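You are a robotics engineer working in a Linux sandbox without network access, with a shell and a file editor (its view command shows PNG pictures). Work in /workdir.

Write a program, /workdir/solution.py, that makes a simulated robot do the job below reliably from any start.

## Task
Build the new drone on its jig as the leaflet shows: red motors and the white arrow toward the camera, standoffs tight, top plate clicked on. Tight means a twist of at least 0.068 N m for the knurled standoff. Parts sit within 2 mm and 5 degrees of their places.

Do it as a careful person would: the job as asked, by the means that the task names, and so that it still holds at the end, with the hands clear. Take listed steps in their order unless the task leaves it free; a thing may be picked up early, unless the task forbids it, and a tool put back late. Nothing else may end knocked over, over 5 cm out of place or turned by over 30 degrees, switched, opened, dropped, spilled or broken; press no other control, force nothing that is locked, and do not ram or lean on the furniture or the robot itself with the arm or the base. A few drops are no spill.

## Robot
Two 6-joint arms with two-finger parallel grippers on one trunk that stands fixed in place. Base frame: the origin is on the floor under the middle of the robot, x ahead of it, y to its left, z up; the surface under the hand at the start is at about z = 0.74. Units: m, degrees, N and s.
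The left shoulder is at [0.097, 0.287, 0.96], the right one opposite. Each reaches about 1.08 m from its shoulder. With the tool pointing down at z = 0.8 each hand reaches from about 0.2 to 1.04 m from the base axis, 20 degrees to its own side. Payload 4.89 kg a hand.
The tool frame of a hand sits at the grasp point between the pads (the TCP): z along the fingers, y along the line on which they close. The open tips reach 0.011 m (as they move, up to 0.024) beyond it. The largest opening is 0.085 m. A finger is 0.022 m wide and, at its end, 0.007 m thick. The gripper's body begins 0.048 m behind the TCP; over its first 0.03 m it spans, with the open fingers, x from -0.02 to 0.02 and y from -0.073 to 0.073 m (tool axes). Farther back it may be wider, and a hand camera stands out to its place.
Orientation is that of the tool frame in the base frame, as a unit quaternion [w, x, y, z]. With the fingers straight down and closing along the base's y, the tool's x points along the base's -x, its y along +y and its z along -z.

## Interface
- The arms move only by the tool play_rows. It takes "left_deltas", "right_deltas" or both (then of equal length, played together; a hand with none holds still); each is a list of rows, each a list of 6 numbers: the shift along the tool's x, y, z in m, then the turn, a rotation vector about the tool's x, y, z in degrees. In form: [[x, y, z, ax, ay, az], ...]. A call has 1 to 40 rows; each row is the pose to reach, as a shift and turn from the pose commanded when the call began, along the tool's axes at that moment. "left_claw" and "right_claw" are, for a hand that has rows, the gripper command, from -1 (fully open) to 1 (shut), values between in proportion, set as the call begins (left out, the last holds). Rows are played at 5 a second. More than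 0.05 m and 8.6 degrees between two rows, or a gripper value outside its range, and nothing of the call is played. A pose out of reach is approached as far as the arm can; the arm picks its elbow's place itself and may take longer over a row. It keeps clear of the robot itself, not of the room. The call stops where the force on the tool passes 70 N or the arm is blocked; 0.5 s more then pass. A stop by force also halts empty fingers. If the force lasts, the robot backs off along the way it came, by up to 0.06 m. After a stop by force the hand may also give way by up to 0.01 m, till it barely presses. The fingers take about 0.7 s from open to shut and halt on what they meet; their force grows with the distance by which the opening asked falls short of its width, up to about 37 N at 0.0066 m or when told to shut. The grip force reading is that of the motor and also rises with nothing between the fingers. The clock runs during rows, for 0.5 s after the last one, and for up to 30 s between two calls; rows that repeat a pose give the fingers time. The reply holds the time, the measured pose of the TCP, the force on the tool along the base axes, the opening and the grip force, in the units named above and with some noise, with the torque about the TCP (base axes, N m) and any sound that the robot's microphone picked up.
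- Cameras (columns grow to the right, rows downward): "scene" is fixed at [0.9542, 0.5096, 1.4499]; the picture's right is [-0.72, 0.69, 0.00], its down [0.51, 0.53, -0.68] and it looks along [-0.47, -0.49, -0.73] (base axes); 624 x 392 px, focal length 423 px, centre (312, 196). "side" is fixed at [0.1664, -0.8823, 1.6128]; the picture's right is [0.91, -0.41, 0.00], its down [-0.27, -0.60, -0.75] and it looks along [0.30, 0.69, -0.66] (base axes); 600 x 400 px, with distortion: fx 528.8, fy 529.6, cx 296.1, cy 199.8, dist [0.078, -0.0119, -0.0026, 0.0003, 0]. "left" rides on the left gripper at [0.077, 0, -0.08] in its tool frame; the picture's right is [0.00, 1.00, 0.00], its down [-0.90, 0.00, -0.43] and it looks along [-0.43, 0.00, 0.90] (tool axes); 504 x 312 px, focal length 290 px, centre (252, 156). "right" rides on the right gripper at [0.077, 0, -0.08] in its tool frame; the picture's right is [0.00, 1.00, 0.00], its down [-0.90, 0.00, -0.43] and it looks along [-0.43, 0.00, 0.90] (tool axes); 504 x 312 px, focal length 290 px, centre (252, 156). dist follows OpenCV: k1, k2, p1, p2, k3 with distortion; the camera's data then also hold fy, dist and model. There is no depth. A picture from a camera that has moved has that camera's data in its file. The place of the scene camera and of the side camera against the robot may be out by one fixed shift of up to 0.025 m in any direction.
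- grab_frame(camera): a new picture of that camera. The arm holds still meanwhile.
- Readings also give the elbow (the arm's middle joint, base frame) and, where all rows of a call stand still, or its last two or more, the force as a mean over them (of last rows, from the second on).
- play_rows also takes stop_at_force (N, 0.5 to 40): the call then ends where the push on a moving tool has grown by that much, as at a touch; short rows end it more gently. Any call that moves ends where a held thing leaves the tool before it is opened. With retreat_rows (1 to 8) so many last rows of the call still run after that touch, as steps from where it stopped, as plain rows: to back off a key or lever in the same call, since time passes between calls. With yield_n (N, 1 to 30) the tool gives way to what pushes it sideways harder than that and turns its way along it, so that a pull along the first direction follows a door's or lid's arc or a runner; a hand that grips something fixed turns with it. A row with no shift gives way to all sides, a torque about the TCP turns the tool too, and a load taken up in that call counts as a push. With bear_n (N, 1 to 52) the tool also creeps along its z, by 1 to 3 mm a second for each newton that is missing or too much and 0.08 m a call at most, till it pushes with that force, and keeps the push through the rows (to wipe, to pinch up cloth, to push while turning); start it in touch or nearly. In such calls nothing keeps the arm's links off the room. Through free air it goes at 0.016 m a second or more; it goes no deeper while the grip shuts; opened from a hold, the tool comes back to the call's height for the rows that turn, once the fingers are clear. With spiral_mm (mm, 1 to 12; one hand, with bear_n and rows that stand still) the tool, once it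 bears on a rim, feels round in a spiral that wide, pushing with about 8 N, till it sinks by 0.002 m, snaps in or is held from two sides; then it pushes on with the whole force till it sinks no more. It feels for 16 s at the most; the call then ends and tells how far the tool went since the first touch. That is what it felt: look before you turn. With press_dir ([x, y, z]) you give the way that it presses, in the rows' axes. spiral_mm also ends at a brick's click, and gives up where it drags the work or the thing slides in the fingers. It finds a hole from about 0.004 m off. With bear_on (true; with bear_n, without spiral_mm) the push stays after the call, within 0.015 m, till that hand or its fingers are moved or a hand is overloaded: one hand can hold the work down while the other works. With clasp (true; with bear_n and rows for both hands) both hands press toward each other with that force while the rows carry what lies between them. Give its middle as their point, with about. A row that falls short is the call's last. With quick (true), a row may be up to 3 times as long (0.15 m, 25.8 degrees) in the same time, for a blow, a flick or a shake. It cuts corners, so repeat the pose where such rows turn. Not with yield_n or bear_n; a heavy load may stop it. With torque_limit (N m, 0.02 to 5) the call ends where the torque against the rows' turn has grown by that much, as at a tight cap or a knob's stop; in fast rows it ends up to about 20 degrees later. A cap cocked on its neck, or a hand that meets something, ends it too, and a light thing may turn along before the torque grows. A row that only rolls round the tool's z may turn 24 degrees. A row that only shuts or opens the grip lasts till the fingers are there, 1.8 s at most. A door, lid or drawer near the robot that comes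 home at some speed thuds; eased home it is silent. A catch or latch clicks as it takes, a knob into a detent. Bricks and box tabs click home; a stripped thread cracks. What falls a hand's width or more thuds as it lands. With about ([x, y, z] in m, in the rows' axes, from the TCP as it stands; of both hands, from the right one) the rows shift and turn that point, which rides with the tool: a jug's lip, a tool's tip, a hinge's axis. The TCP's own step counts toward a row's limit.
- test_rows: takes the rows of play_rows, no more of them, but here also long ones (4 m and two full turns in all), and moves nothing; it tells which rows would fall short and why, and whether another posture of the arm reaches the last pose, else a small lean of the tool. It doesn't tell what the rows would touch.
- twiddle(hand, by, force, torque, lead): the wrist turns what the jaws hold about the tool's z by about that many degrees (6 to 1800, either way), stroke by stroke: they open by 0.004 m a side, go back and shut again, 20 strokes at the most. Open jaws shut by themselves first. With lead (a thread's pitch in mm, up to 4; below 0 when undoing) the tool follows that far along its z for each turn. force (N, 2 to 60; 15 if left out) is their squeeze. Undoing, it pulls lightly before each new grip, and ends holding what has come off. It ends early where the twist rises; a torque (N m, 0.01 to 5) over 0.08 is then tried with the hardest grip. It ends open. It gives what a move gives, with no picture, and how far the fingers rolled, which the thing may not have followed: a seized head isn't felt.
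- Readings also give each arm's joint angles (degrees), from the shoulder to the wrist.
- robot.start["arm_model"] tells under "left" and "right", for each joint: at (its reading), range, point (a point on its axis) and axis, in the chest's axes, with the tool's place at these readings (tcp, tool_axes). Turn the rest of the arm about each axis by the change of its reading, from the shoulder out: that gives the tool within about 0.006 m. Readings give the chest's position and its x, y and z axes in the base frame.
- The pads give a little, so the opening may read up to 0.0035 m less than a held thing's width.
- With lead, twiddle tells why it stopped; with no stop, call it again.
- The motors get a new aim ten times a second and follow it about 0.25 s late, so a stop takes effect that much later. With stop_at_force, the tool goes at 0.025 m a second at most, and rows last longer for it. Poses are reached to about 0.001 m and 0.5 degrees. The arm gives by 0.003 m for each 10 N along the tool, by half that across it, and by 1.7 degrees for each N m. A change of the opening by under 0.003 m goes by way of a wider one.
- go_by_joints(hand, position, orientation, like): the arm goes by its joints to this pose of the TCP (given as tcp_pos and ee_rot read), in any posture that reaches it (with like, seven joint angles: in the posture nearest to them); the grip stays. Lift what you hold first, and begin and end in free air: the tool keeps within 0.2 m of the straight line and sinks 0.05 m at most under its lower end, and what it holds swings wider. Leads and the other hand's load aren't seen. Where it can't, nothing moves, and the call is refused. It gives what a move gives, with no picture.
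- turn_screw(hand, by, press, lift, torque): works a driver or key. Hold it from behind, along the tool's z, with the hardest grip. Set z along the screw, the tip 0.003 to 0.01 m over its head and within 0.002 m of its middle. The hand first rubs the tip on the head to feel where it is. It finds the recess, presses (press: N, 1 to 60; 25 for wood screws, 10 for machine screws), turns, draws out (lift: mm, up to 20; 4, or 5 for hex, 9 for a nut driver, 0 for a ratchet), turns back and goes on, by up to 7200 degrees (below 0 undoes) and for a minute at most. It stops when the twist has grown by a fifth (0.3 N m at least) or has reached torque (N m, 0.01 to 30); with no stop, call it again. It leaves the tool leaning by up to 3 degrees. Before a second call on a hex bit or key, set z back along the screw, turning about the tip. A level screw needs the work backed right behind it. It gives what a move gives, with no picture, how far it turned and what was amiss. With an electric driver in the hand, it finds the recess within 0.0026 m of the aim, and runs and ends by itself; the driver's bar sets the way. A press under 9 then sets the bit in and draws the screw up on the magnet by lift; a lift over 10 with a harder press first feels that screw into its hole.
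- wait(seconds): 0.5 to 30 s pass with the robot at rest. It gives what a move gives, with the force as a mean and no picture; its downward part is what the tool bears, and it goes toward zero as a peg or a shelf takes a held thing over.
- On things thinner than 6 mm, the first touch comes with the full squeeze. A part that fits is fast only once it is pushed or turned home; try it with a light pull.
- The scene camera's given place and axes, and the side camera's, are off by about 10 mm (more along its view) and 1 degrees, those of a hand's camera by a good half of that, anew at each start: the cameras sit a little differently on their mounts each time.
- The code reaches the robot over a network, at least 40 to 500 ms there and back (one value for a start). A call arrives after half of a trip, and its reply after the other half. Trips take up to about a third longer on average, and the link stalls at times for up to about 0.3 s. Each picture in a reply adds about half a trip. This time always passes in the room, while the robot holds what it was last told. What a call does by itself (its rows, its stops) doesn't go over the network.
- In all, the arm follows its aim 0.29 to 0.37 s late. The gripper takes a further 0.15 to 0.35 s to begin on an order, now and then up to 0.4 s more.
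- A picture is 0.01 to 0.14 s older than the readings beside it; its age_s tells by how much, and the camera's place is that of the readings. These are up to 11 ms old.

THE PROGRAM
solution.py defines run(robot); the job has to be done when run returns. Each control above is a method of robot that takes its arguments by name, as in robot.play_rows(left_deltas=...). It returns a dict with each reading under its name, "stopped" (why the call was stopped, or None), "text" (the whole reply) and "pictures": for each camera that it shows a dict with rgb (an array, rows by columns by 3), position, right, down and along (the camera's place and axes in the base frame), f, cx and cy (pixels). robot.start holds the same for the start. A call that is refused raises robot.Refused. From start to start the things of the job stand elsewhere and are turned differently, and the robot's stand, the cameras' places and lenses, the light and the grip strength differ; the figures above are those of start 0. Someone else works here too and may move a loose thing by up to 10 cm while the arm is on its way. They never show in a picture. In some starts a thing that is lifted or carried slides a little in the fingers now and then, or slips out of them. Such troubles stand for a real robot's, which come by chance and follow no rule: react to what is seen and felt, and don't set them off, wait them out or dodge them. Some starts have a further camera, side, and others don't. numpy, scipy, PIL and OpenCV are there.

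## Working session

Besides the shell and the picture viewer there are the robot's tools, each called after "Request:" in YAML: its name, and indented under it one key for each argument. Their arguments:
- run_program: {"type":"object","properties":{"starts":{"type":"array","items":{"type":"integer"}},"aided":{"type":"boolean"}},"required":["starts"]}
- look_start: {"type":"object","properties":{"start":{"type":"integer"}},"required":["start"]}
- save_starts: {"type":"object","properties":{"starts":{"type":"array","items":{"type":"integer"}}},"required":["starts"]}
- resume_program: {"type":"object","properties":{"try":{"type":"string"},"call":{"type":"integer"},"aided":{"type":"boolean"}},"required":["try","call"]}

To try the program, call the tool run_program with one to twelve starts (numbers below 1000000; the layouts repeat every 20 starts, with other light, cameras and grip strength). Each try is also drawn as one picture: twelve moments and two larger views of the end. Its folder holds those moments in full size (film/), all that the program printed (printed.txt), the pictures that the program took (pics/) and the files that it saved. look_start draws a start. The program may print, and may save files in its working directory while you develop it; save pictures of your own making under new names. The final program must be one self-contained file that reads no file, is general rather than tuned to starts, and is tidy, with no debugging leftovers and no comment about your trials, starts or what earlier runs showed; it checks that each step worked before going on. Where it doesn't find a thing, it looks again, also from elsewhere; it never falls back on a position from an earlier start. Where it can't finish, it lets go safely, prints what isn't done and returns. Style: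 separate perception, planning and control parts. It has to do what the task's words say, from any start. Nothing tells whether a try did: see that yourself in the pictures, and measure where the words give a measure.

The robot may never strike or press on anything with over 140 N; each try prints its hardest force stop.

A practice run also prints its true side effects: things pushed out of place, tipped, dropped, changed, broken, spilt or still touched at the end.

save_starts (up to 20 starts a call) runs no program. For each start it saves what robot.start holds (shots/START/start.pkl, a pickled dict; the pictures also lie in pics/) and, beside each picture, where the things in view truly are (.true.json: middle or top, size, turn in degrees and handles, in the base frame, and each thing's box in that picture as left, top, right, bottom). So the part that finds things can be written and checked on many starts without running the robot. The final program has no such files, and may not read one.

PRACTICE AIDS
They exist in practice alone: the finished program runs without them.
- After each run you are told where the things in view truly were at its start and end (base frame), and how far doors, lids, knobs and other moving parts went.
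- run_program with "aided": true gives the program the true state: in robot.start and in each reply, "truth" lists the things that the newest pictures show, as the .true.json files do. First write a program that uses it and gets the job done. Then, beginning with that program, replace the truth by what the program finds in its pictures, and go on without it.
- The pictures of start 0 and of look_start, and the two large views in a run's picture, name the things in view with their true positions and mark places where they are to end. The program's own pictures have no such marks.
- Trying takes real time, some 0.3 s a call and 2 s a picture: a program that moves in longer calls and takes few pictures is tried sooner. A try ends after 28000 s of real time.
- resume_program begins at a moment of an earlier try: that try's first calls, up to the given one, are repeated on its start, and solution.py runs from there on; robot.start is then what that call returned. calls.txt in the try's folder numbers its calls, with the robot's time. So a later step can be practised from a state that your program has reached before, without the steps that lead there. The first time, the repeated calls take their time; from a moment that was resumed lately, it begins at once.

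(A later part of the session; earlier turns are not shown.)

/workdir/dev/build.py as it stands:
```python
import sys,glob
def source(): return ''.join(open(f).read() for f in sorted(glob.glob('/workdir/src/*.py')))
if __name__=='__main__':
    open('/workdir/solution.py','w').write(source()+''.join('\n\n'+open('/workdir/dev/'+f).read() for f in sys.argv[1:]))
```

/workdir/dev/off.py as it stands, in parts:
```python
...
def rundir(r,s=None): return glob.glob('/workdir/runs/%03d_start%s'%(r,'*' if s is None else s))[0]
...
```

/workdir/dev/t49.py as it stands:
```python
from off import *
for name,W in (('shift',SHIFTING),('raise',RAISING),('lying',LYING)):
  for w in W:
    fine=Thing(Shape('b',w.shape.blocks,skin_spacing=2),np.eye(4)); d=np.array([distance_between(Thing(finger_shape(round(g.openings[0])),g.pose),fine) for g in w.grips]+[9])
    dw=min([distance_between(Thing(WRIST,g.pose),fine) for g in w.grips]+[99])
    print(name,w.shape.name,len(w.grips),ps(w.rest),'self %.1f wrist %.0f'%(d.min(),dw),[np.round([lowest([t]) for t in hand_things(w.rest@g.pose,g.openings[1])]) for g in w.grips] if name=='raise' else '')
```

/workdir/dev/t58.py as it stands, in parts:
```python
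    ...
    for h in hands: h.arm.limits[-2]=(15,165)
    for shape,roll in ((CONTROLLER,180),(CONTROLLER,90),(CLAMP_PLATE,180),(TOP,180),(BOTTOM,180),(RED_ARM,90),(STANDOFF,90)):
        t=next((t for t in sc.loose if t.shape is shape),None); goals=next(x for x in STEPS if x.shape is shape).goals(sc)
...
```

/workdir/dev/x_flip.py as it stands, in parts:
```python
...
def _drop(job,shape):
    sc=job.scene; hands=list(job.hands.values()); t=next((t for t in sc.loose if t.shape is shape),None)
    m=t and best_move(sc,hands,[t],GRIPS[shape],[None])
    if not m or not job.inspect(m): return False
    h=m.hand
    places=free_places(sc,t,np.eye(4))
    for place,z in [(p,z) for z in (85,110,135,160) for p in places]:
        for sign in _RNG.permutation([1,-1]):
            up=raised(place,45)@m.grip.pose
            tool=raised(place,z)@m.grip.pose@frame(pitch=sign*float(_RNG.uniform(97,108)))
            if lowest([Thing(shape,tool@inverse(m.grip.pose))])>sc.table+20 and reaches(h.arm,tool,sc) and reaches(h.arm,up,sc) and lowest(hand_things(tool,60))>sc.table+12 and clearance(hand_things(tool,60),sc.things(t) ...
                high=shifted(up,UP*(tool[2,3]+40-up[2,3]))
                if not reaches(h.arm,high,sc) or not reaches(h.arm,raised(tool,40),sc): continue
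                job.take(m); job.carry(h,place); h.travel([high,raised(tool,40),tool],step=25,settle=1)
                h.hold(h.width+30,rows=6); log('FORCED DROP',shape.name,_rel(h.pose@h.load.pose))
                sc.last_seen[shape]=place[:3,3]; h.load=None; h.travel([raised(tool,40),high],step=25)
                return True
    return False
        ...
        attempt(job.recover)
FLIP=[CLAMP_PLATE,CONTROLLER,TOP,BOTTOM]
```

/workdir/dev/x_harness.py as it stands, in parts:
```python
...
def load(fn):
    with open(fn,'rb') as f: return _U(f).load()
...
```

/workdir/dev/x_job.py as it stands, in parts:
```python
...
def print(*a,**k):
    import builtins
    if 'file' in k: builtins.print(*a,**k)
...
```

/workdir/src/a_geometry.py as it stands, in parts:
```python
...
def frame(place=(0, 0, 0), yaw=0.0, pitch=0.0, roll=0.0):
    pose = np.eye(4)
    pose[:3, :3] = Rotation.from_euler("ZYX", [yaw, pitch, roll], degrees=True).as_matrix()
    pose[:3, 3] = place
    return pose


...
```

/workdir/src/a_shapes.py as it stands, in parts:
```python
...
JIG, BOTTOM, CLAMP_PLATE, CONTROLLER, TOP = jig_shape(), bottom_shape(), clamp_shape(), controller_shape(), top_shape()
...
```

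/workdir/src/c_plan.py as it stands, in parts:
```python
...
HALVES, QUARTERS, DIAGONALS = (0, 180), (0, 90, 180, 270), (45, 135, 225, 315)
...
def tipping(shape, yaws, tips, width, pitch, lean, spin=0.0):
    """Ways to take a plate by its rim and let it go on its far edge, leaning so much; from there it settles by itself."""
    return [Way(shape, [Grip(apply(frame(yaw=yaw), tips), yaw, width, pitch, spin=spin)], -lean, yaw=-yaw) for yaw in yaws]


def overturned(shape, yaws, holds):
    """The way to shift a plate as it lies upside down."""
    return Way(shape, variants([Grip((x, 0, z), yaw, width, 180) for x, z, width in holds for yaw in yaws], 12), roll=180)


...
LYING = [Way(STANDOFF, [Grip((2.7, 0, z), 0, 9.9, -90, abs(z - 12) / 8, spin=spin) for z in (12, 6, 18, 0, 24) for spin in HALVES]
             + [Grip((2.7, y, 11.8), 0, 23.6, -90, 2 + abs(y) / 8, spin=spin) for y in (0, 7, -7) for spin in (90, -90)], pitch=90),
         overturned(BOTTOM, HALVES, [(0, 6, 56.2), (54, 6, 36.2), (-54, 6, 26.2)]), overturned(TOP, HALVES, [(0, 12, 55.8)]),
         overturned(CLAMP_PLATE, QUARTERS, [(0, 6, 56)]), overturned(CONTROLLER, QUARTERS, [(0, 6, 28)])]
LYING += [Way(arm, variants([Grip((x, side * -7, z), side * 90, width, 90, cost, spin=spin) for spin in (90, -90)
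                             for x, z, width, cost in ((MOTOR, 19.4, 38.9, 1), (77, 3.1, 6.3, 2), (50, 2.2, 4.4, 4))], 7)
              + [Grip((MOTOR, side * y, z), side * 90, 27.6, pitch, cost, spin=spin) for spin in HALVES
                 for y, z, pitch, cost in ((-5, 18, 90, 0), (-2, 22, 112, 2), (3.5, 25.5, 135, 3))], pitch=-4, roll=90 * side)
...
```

```bash
cd /workdir; python3 - <<'E'
p='src/c_plan.py'; s=open(p).read()
s=s.replace('''         overturned(CLAMP_PLATE, QUARTERS, [(0, 6, 56)]), overturned(CONTROLLER, QUARTERS, [(0, 6, 28)])]
''','''         overturned(CLAMP_PLATE, QUARTERS, [(0, 6, 56)]), overturned(CONTROLLER, QUARTERS, [(0, 6, 28)])]
LYING += [way for width, spin in ((28, 0), (28, 180), (10.9, 90), (10.9, -90))
          for way in tipping(CONTROLLER, QUARTERS, (0, 0, 5.5), width, 90, 90, spin)]
''')
open(p,'w').write(s)
p='dev/x_flip.py'; s=open(p).read()
s=s.replace("FLIP=[CLAMP_PLATE,CONTROLLER,TOP,BOTTOM]","FLIP=[BOTTOM,CONTROLLER,CLAMP_PLATE,TOP]").replace("t0+600","t0+500").replace("uniform(97,108)","uniform(100,112)")
open(p,'w').write(s)
E
cd dev; sed -i "s/,(STANDOFF,90)//" t58.py; export OMP_NUM_THREADS=1 OPENBLAS_NUM_THREADS=1; (timeout 560 python3 t58.py 0 > /tmp/o0 2>&1 & timeout 560 python3 t58.py 1 > /tmp/o1 2>&1; wait); cat /tmp/o0 /tmp/o1 | grep -E "NONE|loop|Error"; python3 t49.py | grep -i "flight" | tail -7; cd ..; python3 dev/build.py x_harness.py x_job.py x_flip.py; python3 dev/lint.py; cd dev;  timeout 300 python3 mock.py x_flip.py 24 92 103 | head -5
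```

```text
92 [('fligh', 180, 2), ('fligh', 90, 1), ('clamp', 180, 2), ('top p', 180, 1), ('botto', 180, 'loop'), ('red m', 90, 1)] 9s
lying flight controller 1 [ 0.    0.   13.85][-90.   0.  90.] self 4.5 wrist 25 
lying flight controller 1 [ 0.    0.   13.85][180.  90.   0.] self 4.5 wrist 25 
lying flight controller 1 [ 0.    0.   13.85][ 90.   0. -90.] self 4.5 wrist 25 
lying flight controller 1 [ 0.    0.   13.85][  0. -90.   0.] self 4.5 wrist 25 
lying flight controller 1 [ 0.    0.   13.85][-90.   0.  90.] self 4.5 wrist 25 
lying flight controller 1 [ 0.    0.   13.85][180.  90.   0.] self 4.5 wrist 25 
lying flight controller 1 [ 0.    0.   13.85][ 90.   0. -90.] self 4.5 wrist 25 
undefined set()
OUTCOME bottom plate not dropped
RECOVER
measure flight controller [-171.12  -31.37   -0.03][-76.51   1.1    0.33] -> False [-171.12  -31.37   -0.03][-76.51   1.1    0.33] [0.09, 0.13, 0.15]
OUTCOME flight controller not dropped
RECOVER
grep: write error: Broken pipe
```

```bash
cd /workdir; python3 - <<'E'
p='dev/x_flip.py'; s=open(p).read()
s=s.replace("frame(pitch=sign*float(_RNG.uniform(100,112)))","frame(**{'roll' if shape is BOTTOM else 'pitch':sign*float(_RNG.uniform(100,112))})")
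open(p,'w').write(s)
E
cd dev; cat > t53.py <<'E'
from off import *
import off
exec(open('x_job.py').read(),off.__dict__); exec(open('x_flip.py').read(),off.__dict__)
for s in range(92,104):
    f=sorted(glob.glob(rundir(24,s)+'/ck_*.pkl'),key=lambda f:int(f.split('_')[-2]))[0]; job=load(f); off.JOB=job
    job.inspect=lambda m:True
    for h in job.hands.values(): h.arm.limits[-2]=(15,165)
    class Done(Exception): pass
    def take(m): raise Done
    job.take=take; out=[]
    for shape in off.FLIP:
        try: out.append(off._drop(job,shape))
        except Done: out.append(True)
    print(s,s%20,out)
E
python3 t53.py; cd ..; python3 dev/build.py x_harness.py x_job.py x_flip.py; python3 dev/lint.py
```

```text
92 12 [False, True, True, True]
93 13 [True, True, True, True]
94 14 [True, False, True, True]
95 15 [True, True, True, True]
96 16 [True, True, True, True]
97 17 [True, True, True, True]
98 18 [True, False, True, True]
99 19 [False, False, True, True]
100 0 [True, True, True, True]
101 1 [True, True, True, True]
102 2 [False, True, True, True]
103 3 [True, True, True, True]
undefined set()
```

Request:
run_program:
  starts: [120,121,123,133,135,136,137,128]

```text
start 120: the program ran to its end; ended at 1154 s after 457 calls; force stops 0; side effects: none; picture: runs/027_start120/film.png
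truly, at the start (base frame, m): bottom plate middle [0.434, 0.285, 0.752], turned -16.0 degrees; red motor arm middle [0.624, -0.166, 0.76], turned 101.0 degrees; red motor arm middle [0.683, 0.153, 0.76], turned 46.0 degrees; blue motor arm middle [0.717, 0.3, 0.76], turned -50.0 degrees; blue motor arm middle [0.776, -0.182, 0.76], turned -106.0 degrees; clamp plate middle [0.493, -0.023, 0.752], turned -142.0 degrees; flight controller middle [0.477, -0.096, 0.745], turned 7.0 degrees; knurled standoff middle [0.528, -0.166, 0.752], turned 45.0 degrees; knurled standoff middle [0.436, 0.12, 0.752], turned 5.0 degrees; knurled standoff middle [0.55, 0.235, 0.755], turned 108.0 degrees; knurled standoff middle [0.643, 0.231, 0.752], turned -34.0 degrees; top plate middle [0.596, -0.296, 0.751], turned -24.0 degrees; camera box middle [0.556, 0.375, 0.75], turned -85.0 degrees; brown flat box right side middle [0.605, 0.493, 0.741], turned to -0.0 degrees (shut 90.0, open 0.0); brown flat box right front ear middle [0.508, 0.493, 0.741], turned to -0.0 degrees (shut 90.0, open 0.0); brown flat box right back ear middle [0.7, 0.493, 0.741], turned to 0.0 degrees (shut 90.0, open 0.0)
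truly, at the end (base frame, m): bottom plate middle [0.493, 0.133, 0.76], turned 52.0 degrees; red motor arm middle [0.624, -0.166, 0.76], turned 101.0 degrees; red motor arm middle [0.683, 0.153, 0.76], turned 46.0 degrees; blue motor arm middle [0.717, 0.3, 0.76], turned -50.0 degrees; blue motor arm middle [0.776, -0.182, 0.76], turned -106.0 degrees; clamp plate middle [0.419, -0.079, 0.747], turned -149.0 degrees; flight controller middle [0.196, -0.125, 0.051], turned -50.0 degrees; knurled standoff middle [0.528, -0.166, 0.752], turned 45.0 degrees; knurled standoff middle [0.436, 0.12, 0.752], turned 5.0 degrees; knurled standoff middle [0.55, 0.235, 0.755], turned 108.0 degrees; knurled standoff middle [0.643, 0.231, 0.752], turned -34.0 degrees; top plate middle [0.57, -0.233, 0.751], turned 74.0 degrees; brown flat box inner wall middle [0.453, 0.6, 0.741], turned to -0.0 degrees (shut 90.0, open 0.0); brown flat box right front ear middle [0.508, 0.493, 0.741], turned to -0.0 degrees (shut 90.0, open 0.0); brown flat box wall top middle [0.481, 0.6, 0.741], turned to -0.0 degrees (shut 90.0, open 0.0); brown flat box front wall middle [0.509, 0.6, 0.741], turned to -0.0 degrees (shut 90.0, open 0.0)
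truly, parts that move: brown flat box right side turns from 90 (shut) to 0 (open) degrees: -0 at the start, -0 to -0 on the way, -0 at the end; brown flat box right front ear turns from 90 (shut) to 0 (open) degrees: -0 at the start, -0 to -0 on the way, -0 at the end; brown flat box right back ear turns from 90 (shut) to 0 (open) degrees: 0 at the start, 0 to 0 on the way, 0 at the end; brown flat box inner wall turns from 90 (shut) to 0 (open) degrees: -0 at the start, -0 to -0 on the way, -0 at the end; brown flat box wall top turns from 90 (shut) to 0 (open) degrees: -0 at the start, -0 to -0 on the way, -0 at the end; brown flat box front wall turns from 90 (shut) to 0 (open) degrees: -0 at the start, -0 to -0 on the way, -0 at the end; brown flat box right lid wing turns from 90 (shut) to 0 (open) degrees: 0 at the start, 0 to 0 on the way, 0 at the end

start 121: the program ran to its end; ended at 431 s after 197 calls; force stops 0; side effects: none; picture: runs/027_start121/film.png
truly, at the start (base frame, m): bottom plate middle [0.336, 0.151, 0.752], turned -3.0 degrees; red motor arm middle [0.698, -0.371, 0.76], turned 87.0 degrees; red motor arm middle [0.644, 0.156, 0.76], turned -87.0 degrees; blue motor arm middle [0.365, 0.341, 0.76], turned -110.0 degrees; blue motor arm middle [0.625, -0.278, 0.76], turned -112.0 degrees; clamp plate middle [0.416, -0.329, 0.754], turned 127.0 degrees; flight controller middle [0.684, -0.14, 0.745], turned -68.0 degrees; knurled standoff middle [0.616, 0.271, 0.752], turned -124.0 degrees; knurled standoff middle [0.408, -0.098, 0.752], turned 178.0 degrees; knurled standoff middle [0.345, -0.098, 0.752], turned 57.0 degrees; knurled standoff middle [0.527, 0.148, 0.752], turned -14.0 degrees; top plate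 middle [0.453, -0.219, 0.751], turned 156.0 degrees; camera box middle [0.456, 0.325, 0.75], turned -85.0 degrees; drone leaflet middle [0.855, -0.082, 0.873], turned -84.0 degrees; brown flat box right back ear middle [0.6, 0.443, 0.741], turned to 0.0 degrees (shut 90.0, open 0.0); brown flat box right side middle [0.505, 0.443, 0.741], turned to -0.0 degrees (shut 90.0, open 0.0)
truly, at the end (base frame, m): bottom plate middle [0.469, 0.108, 0.753], turned -39.0 degrees; red motor arm middle [0.698, -0.371, 0.76], turned 87.0 degrees; red motor arm middle [0.644, 0.156, 0.76], turned -87.0 degrees; blue motor arm middle [0.365, 0.341, 0.76], turned -110.0 degrees; blue motor arm middle [0.625, -0.278, 0.76], turned -112.0 degrees; clamp plate middle [0.416, -0.329, 0.754], turned 127.0 degrees; flight controller middle [0.45, -0.335, 0.757], turned -29.0 degrees; knurled standoff middle [0.616, 0.271, 0.752], turned -124.0 degrees; knurled standoff middle [0.408, -0.098, 0.752], turned 178.0 degrees; knurled standoff middle [0.345, -0.098, 0.752], turned 57.0 degrees; knurled standoff middle [0.569, 0.091, 0.745], turned 115.0 degrees; top plate middle [0.397, -0.21, 0.751], turned 70.0 degrees; brown flat box front wall middle [0.409, 0.55, 0.741], turned to -0.0 degrees (shut 90.0, open 0.0); brown flat box wall top middle [0.381, 0.55, 0.741], turned to -0.0 degrees (shut 90.0, open 0.0); brown flat box inner wall middle [0.353, 0.55, 0.741], turned to -0.0 degrees (shut 90.0, open 0.0); brown flat box right front ear middle [0.408, 0.443, 0.741], turned to -0.0 degrees (shut 90.0, open 0.0)
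truly, parts that move: brown flat box right back ear turns from 90 (shut) to 0 (open) degrees: 0 at the start, 0 to 0 on the way, 0 at the end; brown flat box right side turns from 90 (shut) to 0 (open) degrees: -0 at the start, -0 to -0 on the way, -0 at the end; brown flat box front wall turns from 90 (shut) to 0 (open) degrees: -0 at the start, -0 to -0 on the way, -0 at the end; brown flat box wall top turns from 90 (shut) to 0 (open) degrees: -0 at the start, -0 to -0 on the way, -0 at the end; brown flat box inner wall turns from 90 (shut) to 0 (open) degrees: -0 at the start, -0 to -0 on the way, -0 at the end; brown flat box right front ear turns from 90 (shut) to 0 (open) degrees: -0 at the start, -0 to -0 on the way, -0 at the end; brown flat box right lid wing turns from 90 (shut) to 0 (open) degrees: 0 at the start, 0 to 0 on the way, 0 at the end

start 123: the program ran to its end; ended at 1488 s after 633 calls; force stops 0; side effects: drone controller on the floor; picture: runs/027_start123/film.png
truly, at the start (base frame, m): bottom plate middle [0.497, 0.255, 0.763], turned 83.0 degrees; red motor arm middle [0.694, -0.23, 0.76], turned 169.0 degrees; red motor arm middle [0.734, 0.228, 0.76], turned 15.0 degrees; blue motor arm middle [0.681, 0.381, 0.76], turned -76.0 degrees; blue motor arm middle [0.693, -0.287, 0.76], turned 0.0 degrees; clamp plate middle [0.613, 0.041, 0.755], turned 139.0 degrees; flight controller middle [0.456, -0.135, 0.745], turned 162.0 degrees; knurled standoff middle [0.415, 0.019, 0.752], turned -110.0 degrees; knurled standoff middle [0.511, -0.042, 0.752], turned -90.0 degrees; knurled standoff middle [0.601, 0.13, 0.752], turned -34.0 degrees; knurled standoff middle [0.746, -0.153, 0.752], turned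 77.0 degrees; top plate middle [0.562, -0.175, 0.751], turned -74.0 degrees; camera box middle [0.556, 0.375, 0.75], turned -85.0 degrees; brown flat box right front ear middle [0.508, 0.493, 0.741], turned to -0.0 degrees (shut 90.0, open 0.0); drone leaflet middle [0.874, -0.078, 0.873], turned -89.0 degrees; brown flat box right side middle [0.605, 0.493, 0.741], turned to -0.0 degrees (shut 90.0, open 0.0)
truly, at the end (base frame, m): bottom plate middle [0.497, 0.255, 0.763], turned 83.0 degrees; red motor arm middle [0.694, -0.23, 0.76], turned 169.0 degrees; red motor arm middle [0.734, 0.228, 0.76], turned 15.0 degrees; blue motor arm middle [0.681, 0.381, 0.76], turned -76.0 degrees; blue motor arm middle [0.693, -0.287, 0.76], turned 0.0 degrees; clamp plate middle [0.402, -0.143, 0.747], turned 93.0 degrees; flight controller middle [0.333, -0.232, 0.014], turned 60.0 degrees; knurled standoff middle [0.415, 0.019, 0.752], turned -110.0 degrees; knurled standoff middle [0.511, -0.042, 0.752], turned -90.0 degrees; knurled standoff middle [0.601, 0.13, 0.752], turned -34.0 degrees; knurled standoff middle [0.746, -0.153, 0.752], turned 77.0 degrees; top plate middle [0.551, -0.181, 0.751], turned 60.0 degrees; brown flat box inner wall middle [0.453, 0.6, 0.741], turned to -0.0 degrees (shut 90.0, open 0.0); brown flat box wall top middle [0.481, 0.6, 0.741], turned to -0.0 degrees (shut 90.0, open 0.0); brown flat box front wall middle [0.509, 0.6, 0.741], turned to -0.0 degrees (shut 90.0, open 0.0); camera box middle [0.556, 0.375, 0.75], turned -85.0 degrees
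truly, parts that move: brown flat box right front ear turns from 90 (shut) to 0 (open) degrees: -0 at the start, -0 to -0 on the way, -0 at the end; brown flat box right side turns from 90 (shut) to 0 (open) degrees: -0 at the start, -0 to -0 on the way, -0 at the end; brown flat box inner wall turns from 90 (shut) to 0 (open) degrees: -0 at the start, -0 to -0 on the way, -0 at the end; brown flat box wall top turns from 90 (shut) to 0 (open) degrees: -0 at the start, -0 to -0 on the way, -0 at the end; brown flat box front wall turns from 90 (shut) to 0 (open) degrees: -0 at the start, -0 to -0 on the way, -0 at the end; brown flat box right back ear turns from 90 (shut) to 0 (open) degrees: 0 at the start, 0 to 0 on the way, 0 at the end; brown flat box right lid wing turns from 90 (shut) to 0 (open) degrees: 0 at the start, 0 to 0 on the way, 0 at the end

start 133: the program ran to its end; ended at 162 s after 90 calls; force stops 0; side effects: drone bottom is still touched; picture: runs/027_start133/film.png
truly, at the start (base frame, m): bottom plate middle [0.795, 0.254, 0.752], turned 95.0 degrees; red motor arm middle [0.534, -0.209, 0.76], turned -155.0 degrees; red motor arm middle [0.829, 0.004, 0.76], turned 81.0 degrees; blue motor arm middle [0.487, 0.165, 0.76], turned -78.0 degrees; blue motor arm middle [0.822, -0.243, 0.76], turned 89.0 degrees; clamp plate middle [0.522, -0.112, 0.747], turned 108.0 degrees; flight controller middle [0.659, -0.316, 0.745], turned 35.0 degrees; knurled standoff middle [0.802, 0.142, 0.752], turned -64.0 degrees; knurled standoff middle [0.671, 0.154, 0.752], turned 177.0 degrees; knurled standoff middle [0.557, 0.134, 0.752], turned -143.0 degrees; knurled standoff middle [0.843, -0.162, 0.752], turned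 -150.0 degrees; top plate middle [0.738, -0.231, 0.751], turned -110.0 degrees; camera box middle [0.606, 0.325, 0.75], turned -85.0 degrees; brown flat box right side middle [0.655, 0.443, 0.741], turned to -0.0 degrees (shut 90.0, open 0.0); brown flat box right back ear middle [0.75, 0.443, 0.741], turned to 0.0 degrees (shut 90.0, open 0.0); brown flat box right front ear middle [0.558, 0.443, 0.741], turned to -0.0 degrees (shut 90.0, open 0.0)
truly, at the end (base frame, m): bottom plate middle [0.639, 0.133, 0.952], turned 96.0 degrees; red motor arm middle [0.534, -0.209, 0.76], turned -155.0 degrees; red motor arm middle [0.829, 0.004, 0.76], turned 81.0 degrees; blue motor arm middle [0.487, 0.165, 0.76], turned -78.0 degrees; blue motor arm middle [0.822, -0.243, 0.76], turned 89.0 degrees; clamp plate middle [0.522, -0.112, 0.747], turned 108.0 degrees; flight controller middle [0.659, -0.316, 0.745], turned 35.0 degrees; knurled standoff middle [0.802, 0.142, 0.752], turned -64.0 degrees; knurled standoff middle [0.671, 0.154, 0.752], turned 177.0 degrees; knurled standoff middle [0.843, -0.162, 0.752], turned -150.0 degrees; top plate middle [0.738, -0.231, 0.751], turned -110.0 degrees; camera box middle [0.606, 0.325, 0.75], turned -85.0 degrees; brown flat box right front ear middle [0.558, 0.443, 0.741], turned to -0.0 degrees (shut 90.0, open 0.0); brown flat box right side middle [0.655, 0.443, 0.741], turned to -0.0 degrees (shut 90.0, open 0.0); brown flat box right back ear middle [0.75, 0.443, 0.741], turned to 0.0 degrees (shut 90.0, open 0.0)
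truly, parts that move: brown flat box right side turns from 90 (shut) to 0 (open) degrees: -0 at the start, -0 to -0 on the way, -0 at the end; brown flat box right back ear turns from 90 (shut) to 0 (open) degrees: 0 at the start, 0 to 0 on the way, 0 at the end; brown flat box right front ear turns from 90 (shut) to 0 (open) degrees: -0 at the start, -0 to -0 on the way, -0 at the end; brown flat box inner wall turns from 90 (shut) to 0 (open) degrees: -0 at the start, -0 to -0 on the way, -0 at the end; brown flat box wall top turns from 90 (shut) to 0 (open) degrees: -0 at the start, -0 to -0 on the way, -0 at the end; brown flat box front wall turns from 90 (shut) to 0 (open) degrees: -0 at the start, -0 to -0 on the way, -0 at the end; brown flat box right lid wing turns from 90 (shut) to 0 (open) degrees: 0 at the start, 0 to 0 on the way, 0 at the end; brown flat box lid turns from 90 (shut) to 0 (open) degrees: 0 at the start, 0 to 0 on the way, 0 at the end

start 135: the program ran to its end; ended at 176 s after 89 calls; force stops 0; side effects: drone bottom is still touched; picture: runs/027_start135/film.png
truly, at the start (base frame, m): bottom plate middle [0.434, 0.122, 0.755], turned -172.0 degrees; red motor arm middle [0.676, -0.26, 0.76], turned -90.0 degrees; red motor arm middle [0.824, 0.239, 0.76], turned 173.0 degrees; blue motor arm middle [0.708, 0.126, 0.76], turned 50.0 degrees; blue motor arm middle [0.764, -0.266, 0.76], turned -65.0 degrees; clamp plate middle [0.477, -0.029, 0.76], turned -82.0 degrees; flight controller middle [0.436, -0.156, 0.745], turned 52.0 degrees; knurled standoff middle [0.582, -0.088, 0.76], turned 74.0 degrees; knurled standoff middle [0.53, -0.17, 0.752], turned 77.0 degrees; knurled standoff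 middle [0.786, -0.098, 0.752], turned 123.0 degrees; knurled standoff middle [0.48, -0.135, 0.752], turned 142.0 degrees; top plate middle [0.6, -0.204, 0.751], turned 177.0 degrees; camera box middle [0.556, 0.325, 0.75], turned -85.0 degrees; brown flat box right front ear middle [0.508, 0.443, 0.741], turned to -0.0 degrees (shut 90.0, open 0.0); brown flat box right side middle [0.605, 0.443, 0.741], turned to -0.0 degrees (shut 90.0, open 0.0); brown flat box right back ear middle [0.7, 0.443, 0.741], turned to 0.0 degrees (shut 90.0, open 0.0)
truly, at the end (base frame, m): bottom plate middle [0.569, 0.133, 0.981], turned 121.0 degrees; red motor arm middle [0.676, -0.26, 0.76], turned -90.0 degrees; red motor arm middle [0.824, 0.239, 0.76], turned 173.0 degrees; blue motor arm middle [0.708, 0.126, 0.76], turned 50.0 degrees; blue motor arm middle [0.764, -0.266, 0.76], turned -65.0 degrees; clamp plate middle [0.477, -0.029, 0.76], turned -82.0 degrees; flight controller middle [0.436, -0.156, 0.745], turned 52.0 degrees; knurled standoff middle [0.53, -0.17, 0.752], turned 77.0 degrees; knurled standoff middle [0.786, -0.098, 0.752], turned 123.0 degrees; knurled standoff middle [0.48, -0.135, 0.752], turned 142.0 degrees; top plate middle [0.6, -0.204, 0.751], turned 177.0 degrees; camera box middle [0.556, 0.325, 0.75], turned -85.0 degrees; brown flat box right front ear middle [0.508, 0.443, 0.741], turned to -0.0 degrees (shut 90.0, open 0.0); timer cover middle [0.716, -0.65, 0.777], turned -90.0 degrees; brown flat box right side middle [0.605, 0.443, 0.741], turned to -0.0 degrees (shut 90.0, open 0.0)
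truly, parts that move: brown flat box right front ear turns from 90 (shut) to 0 (open) degrees: -0 at the start, -0 to -0 on the way, -0 at the end; brown flat box right side turns from 90 (shut) to 0 (open) degrees: -0 at the start, -0 to -0 on the way, -0 at the end; brown flat box right back ear turns from 90 (shut) to 0 (open) degrees: 0 at the start, 0 to 0 on the way, 0 at the end; brown flat box inner wall turns from 90 (shut) to 0 (open) degrees: -0 at the start, -0 to -0 on the way, -0 at the end; brown flat box wall top turns from 90 (shut) to 0 (open) degrees: -0 at the start, -0 to -0 on the way, -0 at the end; brown flat box front wall turns from 90 (shut) to 0 (open) degrees: -0 at the start, -0 to -0 on the way, -0 at the end; brown flat box right lid wing turns from 90 (shut) to 0 (open) degrees: 0 at the start, 0 to 0 on the way, 0 at the end

start 136: the program ran to its end; ended at 511 s after 264 calls; force stops 0; side effects: drone clamp is still touched; picture: runs/027_start136/film.png
truly, at the start (base frame, m): bottom plate middle [0.494, 0.194, 0.76], turned 171.0 degrees; red motor arm middle [0.598, -0.073, 0.76], turned 2.0 degrees; red motor arm middle [0.762, 0.263, 0.76], turned 94.0 degrees; blue motor arm middle [0.415, 0.016, 0.76], turned -93.0 degrees; blue motor arm middle [0.79, -0.099, 0.76], turned 94.0 degrees; clamp plate middle [0.493, 0.018, 0.751], turned 143.0 degrees; flight controller middle [0.541, -0.184, 0.745], turned -1.0 degrees; knurled standoff middle [0.734, 0.015, 0.76], turned -69.0 degrees; knurled standoff middle [0.621, 0.366, 0.752], turned 47.0 degrees; knurled standoff middle [0.605, 0.237, 0.752], turned 49.0 degrees; knurled standoff middle [0.768, 0.004, 0.752], turned 94.0 degrees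; top plate middle [0.686, -0.183, 0.751], turned 175.0 degrees; camera box middle [0.556, 0.425, 0.75], turned -85.0 degrees; brown flat box right front ear middle [0.508, 0.543, 0.741], turned to -0.0 degrees (shut 90.0, open 0.0); brown flat box right side middle [0.605, 0.543, 0.741], turned to -0.0 degrees (shut 90.0, open 0.0); brown flat box right back ear middle [0.7, 0.543, 0.741], turned to 0.0 degrees (shut 90.0, open 0.0)
truly, at the end (base frame, m): bottom plate middle [0.656, 0.207, 0.757], turned 53.0 degrees; red motor arm middle [0.598, -0.073, 0.76], turned 2.0 degrees; red motor arm middle [0.762, 0.263, 0.76], turned 94.0 degrees; blue motor arm middle [0.415, 0.016, 0.76], turned -93.0 degrees; blue motor arm middle [0.79, -0.099, 0.76], turned 94.0 degrees; clamp plate middle [0.659, 0.325, 0.947], turned 29.0 degrees; flight controller middle [0.448, -0.116, 0.745], turned 90.0 degrees; knurled standoff middle [0.734, 0.015, 0.76], turned -69.0 degrees; knurled standoff middle [0.621, 0.366, 0.752], turned 47.0 degrees; knurled standoff middle [0.596, 0.224, 0.745], turned -34.0 degrees; knurled standoff middle [0.768, 0.004, 0.752], turned 94.0 degrees; top plate middle [0.686, -0.183, 0.751], turned 175.0 degrees; camera box middle [0.556, 0.425, 0.75], turned -85.0 degrees; drone leaflet middle [0.946, 0.15, 0.873], turned -87.0 degrees; brown flat box right lid wing middle [0.796, 0.553, 0.741], turned to 0.0 degrees (shut 90.0, open 0.0); brown flat box right front ear middle [0.508, 0.543, 0.741], turned to -0.0 degrees (shut 90.0, open 0.0)
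truly, parts that move: brown flat box right front ear turns from 90 (shut) to 0 (open) degrees: -0 at the start, -0 to -0 on the way, -0 at the end; brown flat box right side turns from 90 (shut) to 0 (open) degrees: -0 at the start, -0 to -0 on the way, -0 at the end; brown flat box right back ear turns from 90 (shut) to 0 (open) degrees: 0 at the start, 0 to 0 on the way, 0 at the end; brown flat box inner wall turns from 90 (shut) to 0 (open) degrees: -0 at the start, -0 to -0 on the way, -0 at the end; brown flat box wall top turns from 90 (shut) to 0 (open) degrees: -0 at the start, -0 to -0 on the way, -0 at the end; brown flat box right lid wing turns from 90 (shut) to 0 (open) degrees: 0 at the start, 0 to 0 on the way, 0 at the end

start 137: the program ran to its end; ended at 564 s after 302 calls; force stops 0; side effects: none; picture: runs/027_start137/film.png
truly, at the start (base frame, m): bottom plate middle [0.381, 0.271, 0.765], turned 64.0 degrees; red motor arm middle [0.348, -0.236, 0.76], turned 68.0 degrees; red motor arm middle [0.541, 0.261, 0.76], turned 69.0 degrees; blue motor arm middle [0.705, 0.335, 0.76], turned -122.0 degrees; blue motor arm middle [0.697, -0.086, 0.76], turned -100.0 degrees; clamp plate middle [0.338, -0.122, 0.747], turned 75.0 degrees; flight controller middle [0.454, -0.137, 0.745], turned 80.0 degrees; knurled standoff middle [0.542, -0.134, 0.752], turned 49.0 degrees; knurled standoff middle [0.333, 0.073, 0.752], turned 6.0 degrees; knurled standoff middle [0.483, 0.038, 0.76], turned -45.0 degrees; knurled standoff middle [0.444, 0.149, 0.752], turned 21.0 degrees; top plate middle [0.539, -0.227, 0.751], turned -143.0 degrees; camera box middle [0.456, 0.375, 0.75], turned -85.0 degrees; brown flat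 box right side middle [0.505, 0.493, 0.741], turned to -0.0 degrees (shut 90.0, open 0.0); brown flat box right front ear middle [0.408, 0.493, 0.741], turned to -0.0 degrees (shut 90.0, open 0.0); brown flat box right back ear middle [0.6, 0.493, 0.741], turned to 0.0 degrees (shut 90.0, open 0.0)
truly, at the end (base frame, m): bottom plate middle [0.691, 0.028, 0.757], turned -155.0 degrees; red motor arm middle [0.348, -0.236, 0.76], turned 68.0 degrees; red motor arm middle [0.541, 0.261, 0.76], turned 69.0 degrees; blue motor arm middle [0.705, 0.335, 0.76], turned -122.0 degrees; blue motor arm middle [0.698, -0.086, 0.76], turned -100.0 degrees; clamp plate middle [0.35, -0.064, 0.747], turned -30.0 degrees; flight controller middle [0.435, -0.165, 0.745], turned -180.0 degrees; knurled standoff middle [0.542, -0.134, 0.752], turned 49.0 degrees; knurled standoff middle [0.333, 0.073, 0.752], turned 6.0 degrees; knurled standoff middle [0.483, 0.038, 0.76], turned -45.0 degrees; knurled standoff middle [0.444, 0.149, 0.752], turned 21.0 degrees; top plate middle [0.588, -0.189, 0.751], turned 56.0 degrees; brown flat box right front ear middle [0.408, 0.493, 0.741], turned to -0.0 degrees (shut 90.0, open 0.0); brown flat box front wall middle [0.409, 0.6, 0.741], turned to -0.0 degrees (shut 90.0, open 0.0); brown flat box wall top middle [0.381, 0.6, 0.741], turned to -0.0 degrees (shut 90.0, open 0.0); brown flat box inner wall middle [0.353, 0.6, 0.741], turned to -0.0 degrees (shut 90.0, open 0.0)
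truly, parts that move: brown flat box right side turns from 90 (shut) to 0 (open) degrees: -0 at the start, -0 to -0 on the way, -0 at the end; brown flat box right front ear turns from 90 (shut) to 0 (open) degrees: -0 at the start, -0 to -0 on the way, -0 at the end; brown flat box right back ear turns from 90 (shut) to 0 (open) degrees: 0 at the start, 0 to 0 on the way, 0 at the end; brown flat box front wall turns from 90 (shut) to 0 (open) degrees: -0 at the start, -0 to -0 on the way, -0 at the end; brown flat box wall top turns from 90 (shut) to 0 (open) degrees: -0 at the start, -0 to -0 on the way, -0 at the end; brown flat box inner wall turns from 90 (shut) to 0 (open) degrees: -0 at the start, -0 to -0 on the way, -0 at the end; brown flat box right lid wing turns from 90 (shut) to 0 (open) degrees: 0 at the start, 0 to 0 on the way, 0 at the end

start 128: the program ran to its end; ended at 658 s after 340 calls; force stops 0; side effects: drone controller on the floor; picture: runs/027_start128/film.png
truly, at the start (base frame, m): bottom plate middle [0.459, 0.319, 0.762], turned 89.0 degrees; red motor arm middle [0.687, -0.091, 0.76], turned -126.0 degrees; red motor arm middle [0.734, 0.175, 0.76], turned 88.0 degrees; blue motor arm middle [0.57, 0.177, 0.76], turned 1.0 degrees; blue motor arm middle [0.769, -0.184, 0.76], turned -2.0 degrees; clamp plate middle [0.395, -0.07, 0.747], turned -93.0 degrees; flight controller middle [0.46, 0.136, 0.745], turned -156.0 degrees; knurled standoff middle [0.548, 0.053, 0.76], turned 38.0 degrees; knurled standoff middle [0.533, 0.016, 0.76], turned 176.0 degrees; knurled standoff middle [0.67, 0.27, 0.752], turned 63.0 degrees; knurled standoff middle [0.377, 0.07, 0.752], turned 13.0 degrees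; top plate middle [0.533, -0.198, 0.751], turned 27.0 degrees; camera box middle [0.506, 0.425, 0.75], turned -85.0 degrees; brown flat box right side middle [0.555, 0.543, 0.741], turned to -0.0 degrees (shut 90.0, open 0.0); brown flat box right back ear middle [0.65, 0.543, 0.741], turned to 0.0 degrees (shut 90.0, open 0.0); brown flat box right front ear middle [0.458, 0.543, 0.741], turned to -0.0 degrees (shut 90.0, open 0.0)
truly, at the end (base frame, m): bottom plate middle [0.606, 0.291, 0.752], turned 0.0 degrees; red motor arm middle [0.687, -0.091, 0.76], turned -126.0 degrees; red motor arm middle [0.734, 0.175, 0.76], turned 88.0 degrees; blue motor arm middle [0.57, 0.177, 0.76], turned 1.0 degrees; blue motor arm middle [0.769, -0.184, 0.76], turned -2.0 degrees; clamp plate middle [0.421, -0.107, 0.747], turned -30.0 degrees; flight controller middle [0.295, -0.058, 0.005], turned -121.0 degrees; knurled standoff middle [0.548, 0.053, 0.76], turned 38.0 degrees; knurled standoff middle [0.533, 0.016, 0.76], turned 176.0 degrees; knurled standoff middle [0.67, 0.27, 0.752], turned 63.0 degrees; knurled standoff middle [0.377, 0.07, 0.752], turned 13.0 degrees; top plate middle [0.532, -0.192, 0.751], turned 150.0 degrees; brown flat box right front ear middle [0.458, 0.543, 0.741], turned to -0.0 degrees (shut 90.0, open 0.0); camera box middle [0.506, 0.425, 0.75], turned -85.0 degrees; brown flat box inner wall middle [0.403, 0.65, 0.741], turned to -0.0 degrees (shut 90.0, open 0.0); brown flat box wall top middle [0.431, 0.65, 0.741], turned to -0.0 degrees (shut 90.0, open 0.0)
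truly, parts that move: brown flat box right side turns from 90 (shut) to 0 (open) degrees: -0 at the start, -0 to -0 on the way, -0 at the end; brown flat box right back ear turns from 90 (shut) to 0 (open) degrees: 0 at the start, 0 to 0 on the way, 0 at the end; brown flat box right front ear turns from 90 (shut) to 0 (open) degrees: -0 at the start, -0 to -0 on the way, -0 at the end; brown flat box inner wall turns from 90 (shut) to 0 (open) degrees: -0 at the start, -0 to -0 on the way, -0 at the end; brown flat box wall top turns from 90 (shut) to 0 (open) degrees: -0 at the start, -0 to -0 on the way, -0 at the end; brown flat box right lid wing turns from 90 (shut) to 0 (open) degrees: 0 at the start, 0 to 0 on the way, 0 at the end; brown flat box lid turns from 90 (shut) to 0 (open) degrees: 0 at the start, 0 to 0 on the way, 0 at the end
```

```bash
cd /workdir; ls runs | tail -12; for s in 120 121 123 128 133 135 136 137; do echo "=== $s"; awk '/CHECKPOINT/{f=1} f' runs/027_start$s/log.txt | grep -E '^(FORCED|OUTCOME|TROUBLE|found|SEARCH|NOWAY|[A-Za-z]*Error|END)' | cut -c1-220 | head -30; done
```

```text
026_start114
026_start115
026_start116
026_start117
027_start120
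027_start121
027_start123
027_start128
027_start133
027_start135
027_start136
027_start137
=== 120
FORCED DROP bottom plate [-109.57  197.03  176.4 ][ -0.35  -0.02 102.29]
SEARCH bottom plate [536.12939246 164.92828601 740.04172174]
found bottom plate [-154.59  130.62    7.74][142.59   2.59  14.05] 0.74
OUTCOME bottom plate upright 1 21s
FORCED DROP flight controller [-196.66 -119.68  166.38][ 89.64  -0.13 100.53]
SEARCH flight controller [ 476.04550721 -120.11712627  740.04172174]
SEARCH flight controller None
SEARCH flight controller None
OUTCOME flight controller FAILED
FORCED DROP clamp plate [-216.2   -81.77  172.97][ 86.99  43.52 107.44]
SEARCH clamp plate [461.02276442 -90.12850845 740.04172174]
found clamp plate [-226.88  -79.19   -0.16][30.86  0.83  0.22] 0.82
OUTCOME clamp plate upright 1 13s
FORCED DROP top plate [ -80.84 -206.05  152.53][ -90.91  -77.6  -179.44]
SEARCH top plate [ 566.13646976 -240.04885046  740.04172174]
found top plate [ -74.59 -268.18   24.37][  99.18   -1.14 -178.59] 0.76
SEARCH top plate [ 556.40786185 -249.42546523  751.74172174]
found top plate [-100.91 -217.84    1.04][160.5   -0.04   1.02] 0.67
OUTCOME top plate upright 4 67s
END
=== 121
FORCED DROP bottom plate [-65.05 182.68 150.74][179.96   0.08 -99.75]
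SEARCH bottom plate [480.41229318  99.93463537 739.91315136]
found bottom plate [-76.58 158.87   0.27][50.99 -0.54  1.91] 0.67
OUTCOME bottom plate upright, no grip 1 9s
FORCED DROP flight controller [  -5.14 -235.41  166.46][-90.49  79.02 179.72]
SEARCH flight controller [ 541.35246189 -259.95808467  739.91315136]
found flight controller [-117.17 -256.18   24.51][-15.51   9.41  97.27] 0.77
OUTCOME flight controller upright, no grip 2 144s
TROUBLE the fingers met something on their way to the clamp plate
OUTCOME clamp plate trouble in the drop
FORCED DROP top plate [ -64.47 -193.8   151.49][ 152.09   79.59 -177.67]
SEARCH top plate [ 511.35250933 -260.01143997  739.91315136]
found top plate [-148.94 -159.32    0.15][159.4    0.22   0.61] 0.69
OUTCOME top plate upright 1 14s
END
=== 123
OUTCOME bottom plate not dropped
FORCED DROP flight controller [-198.25 -111.85  141.03][-150.35    0.3  -100.41]
SEARCH flight controller [ 461.12071198 -135.25414052  740.01579762]
SEARCH flight controller None
SEARCH flight controller None
OUTCOME flight controller FAILED
FORCED DROP clamp plate [-222.98 -127.78  172.14][ -56.24   43.82 -105.79]
SEARCH clamp plate [ 446.08757574 -105.27073153  740.01579762]
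found clamp plate [-234.71 -136.46   -0.97][-0.65  0.66  0.78] 0.86
OUTCOME clamp plate upright 1 19s
FORCED DROP top plate [-185.21  -60.08  153.07][-58.16 -79.29 177.8 ]
SEARCH top plate [476.07098473 -90.23759529 740.01579762]
found top plate [-201.67 -145.47   25.39][  63.25    1.36 -175.31] 0.76
OUTCOME top plate FAILED
END
=== 128
FORCED DROP bottom plate [-17.67 208.54 175.07][ -59.74   -0.2  -100.63]
SEARCH bottom plate [605.9300704  274.65687878 739.94637918]
found bottom plate [  3.59 286.84  21.13][ 126.6     2.83 -179.71] 0.81
SEARCH bottom plate [605.7800704  284.33631497 752.04637918]
found bottom plate [ 10.38 241.59  -0.51][89.84  0.3  -0.09] 0.71
OUTCOME bottom plate upright 4 293s
FORCED DROP flight controller [-149.53  153.14  140.58][-60.39   0.02 -99.89]
SEARCH flight controller [470.81769528 214.83210184 739.94637918]
found flight controller [120.95 107.14   1.19][41.37  3.48 22.45] 0.58
OUTCOME flight controller upright, no grip 1 6s
FORCED DROP clamp plate [-177.09 -150.15  147.13][-154.88   44.61  104.46]
SEARCH clamp plate [410.99629934 -70.20544058 739.94637918]
found clamp plate [-174.91 -156.81   -0.74][60.17 -0.33  0.88] 0.87
OUTCOME clamp plate upright 1 14s
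FORCED DROP top plate [ -96.16 -237.1   152.16][-27.5  -79.25 177.31]
SEARCH top plate [ 531.08087213 -205.13021732  739.94637918]
found top plate [-105.85 -304.24   23.86][  37.74   -0.24 -178.91] 0.77
SEARCH top plate [ 521.71365559 -210.39963251  751.64637918]
found top plate [ -64.63 -241.57    0.31][59.84  0.45  0.36] 0.75
OUTCOME top plate upright 3 61s
END
=== 133
TROUBLE the left hand stopped on its way: out of reach
OUTCOME bottom plate trouble in the drop
TROUBLE the left hand stopped on its way: out of reach
TROUBLE the left hand stopped on its way: out of reach
TROUBLE the left hand stopped on its way: out of reach
TROUBLE the left hand stopped on its way: out of reach
OUTCOME flight controller trouble in the drop
TROUBLE the left hand stopped on its way: out of reach
TROUBLE the left hand stopped on its way: out of reach
TROUBLE the left hand stopped on its way: out of reach
TROUBLE the left hand stopped on its way: out of reach
OUTCOME clamp plate trouble in the drop
TROUBLE the left hand stopped on its way: out of reach
TROUBLE the left hand stopped on its way: out of reach
TROUBLE the left hand stopped on its way: out of reach
TROUBLE the left hand stopped on its way: out of reach
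OUTCOME top plate trouble in the drop
TROUBLE the left hand stopped on its way: out of reach
TROUBLE the left hand stopped on its way: out of reach
TROUBLE the left hand stopped on its way: out of reach
TROUBLE the left hand stopped on its way: out of reach
END crash
=== 135
TROUBLE the left hand stopped on its way: out of reach
OUTCOME bottom plate trouble in the drop
TROUBLE the left hand stopped on its way: out of reach
TROUBLE the left hand stopped on its way: out of reach
TROUBLE the left hand stopped on its way: out of reach
TROUBLE the left hand stopped on its way: out of reach
OUTCOME flight controller trouble in the drop
TROUBLE the left hand stopped on its way: out of reach
TROUBLE the left hand stopped on its way: out of reach
TROUBLE the left hand stopped on its way: out of reach
TROUBLE the left hand stopped on its way: out of reach
OUTCOME clamp plate trouble in the drop
TROUBLE the left hand stopped on its way: out of reach
TROUBLE the left hand stopped on its way: out of reach
TROUBLE the left hand stopped on its way: out of reach
TROUBLE the left hand stopped on its way: out of reach
OUTCOME top plate trouble in the drop
TROUBLE the left hand stopped on its way: out of reach
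TROUBLE the left hand stopped on its way: out of reach
TROUBLE the left hand stopped on its way: out of reach
TROUBLE the left hand stopped on its way: out of reach
END crash
=== 136
FORCED DROP bottom plate [ -3.62 193.62 176.34][ -60.01    0.18 -103.9 ]
SEARCH bottom plate [670.92698888 259.58914195 739.778994  ]
found bottom plate [  9.08 158.09   4.49][142.6   -4.2    0.51] 0.67
OUTCOME bottom plate upright 1 20s
FORCED DROP flight controller [-136.67 -179.63  140.98][ 90.32   0.43 100.62]
SEARCH flight controller [ 535.96999941 -130.21780829  739.778994  ]
found flight controller [-207.94 -177.     10.65][   8.49   -5.28 -178.93] 0.80
SEARCH flight controller [ 447.2418976  -117.47817714  745.228994  ]
found flight controller [-201.5  -167.94   12.4 ][  28.28    0.19 -177.58] 0.79
SEARCH flight controller [ 443.40396757 -115.26234721  745.228994  ]
found flight controller [-198.35 -166.25    0.72][179.82  -1.79   1.51] 0.79
OUTCOME flight controller upright 8 227s
TROUBLE the left hand stopped on its way: out of reach
OUTCOME clamp plate trouble in the drop
TROUBLE the left hand stopped on its way: out of reach
TROUBLE the left hand stopped on its way: out of reach
TROUBLE the left hand stopped on its way: out of reach
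TROUBLE the left hand stopped on its way: out of reach
OUTCOME top plate trouble in the drop
TROUBLE the left hand stopped on its way: out of reach
TROUBLE the left hand stopped on its way: out of reach
TROUBLE the left hand stopped on its way: out of reach
TROUBLE the left hand stopped on its way: out of reach
END crash
=== 137
FORCED DROP bottom plate [ 50.56 134.66 149.81][150.06  -0.29 100.79]
SEARCH bottom plate [615.55886614 165.28909049 739.80753147]
found bottom plate [143.46  25.76   4.11][-65.31   0.97 -11.25] 0.75
OUTCOME bottom plate upright, no grip 1 7s
FORCED DROP flight controller [-106.96 -144.18  138.55][ 29.09  -0.29 101.21]
SEARCH flight controller [ 451.10036916 -165.00160699  739.80753147]
found flight controller [-141.25  -81.18    9.99][  24.46   -1.74 -178.91] 0.89
SEARCH flight controller [ 438.65899464 -165.0144086   745.25753147]
found flight controller [-111.56 -164.58    0.1 ][-89.64   0.4   -1.34] 0.80
OUTCOME flight controller upright 4 106s
FORCED DROP clamp plate [-192.8   -75.31  147.48][ 25.19  44.03 104.35]
SEARCH clamp plate [ 361.04919552 -105.07843847  739.80753147]
found clamp plate [-196.35  -63.31   -0.08][59.86  0.43  0.57] 0.82
OUTCOME clamp plate upright 1 15s
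FORCED DROP top plate [   9.56 -238.94  149.91][-26.87 -79.5  177.27]
SEARCH top plate [ 586.17712963 -254.88635977  739.80753147]
found top plate [ 118.98 -160.47   27.15][ 21.03 -19.95 179.97] 0.65
SEARCH top plate [ 606.39873242 -204.23739202  751.50753147]
found top plate [  41.61 -190.08   -0.86][145.62   0.67   1.34] 0.69
OUTCOME top plate upright 4 133s
END
```

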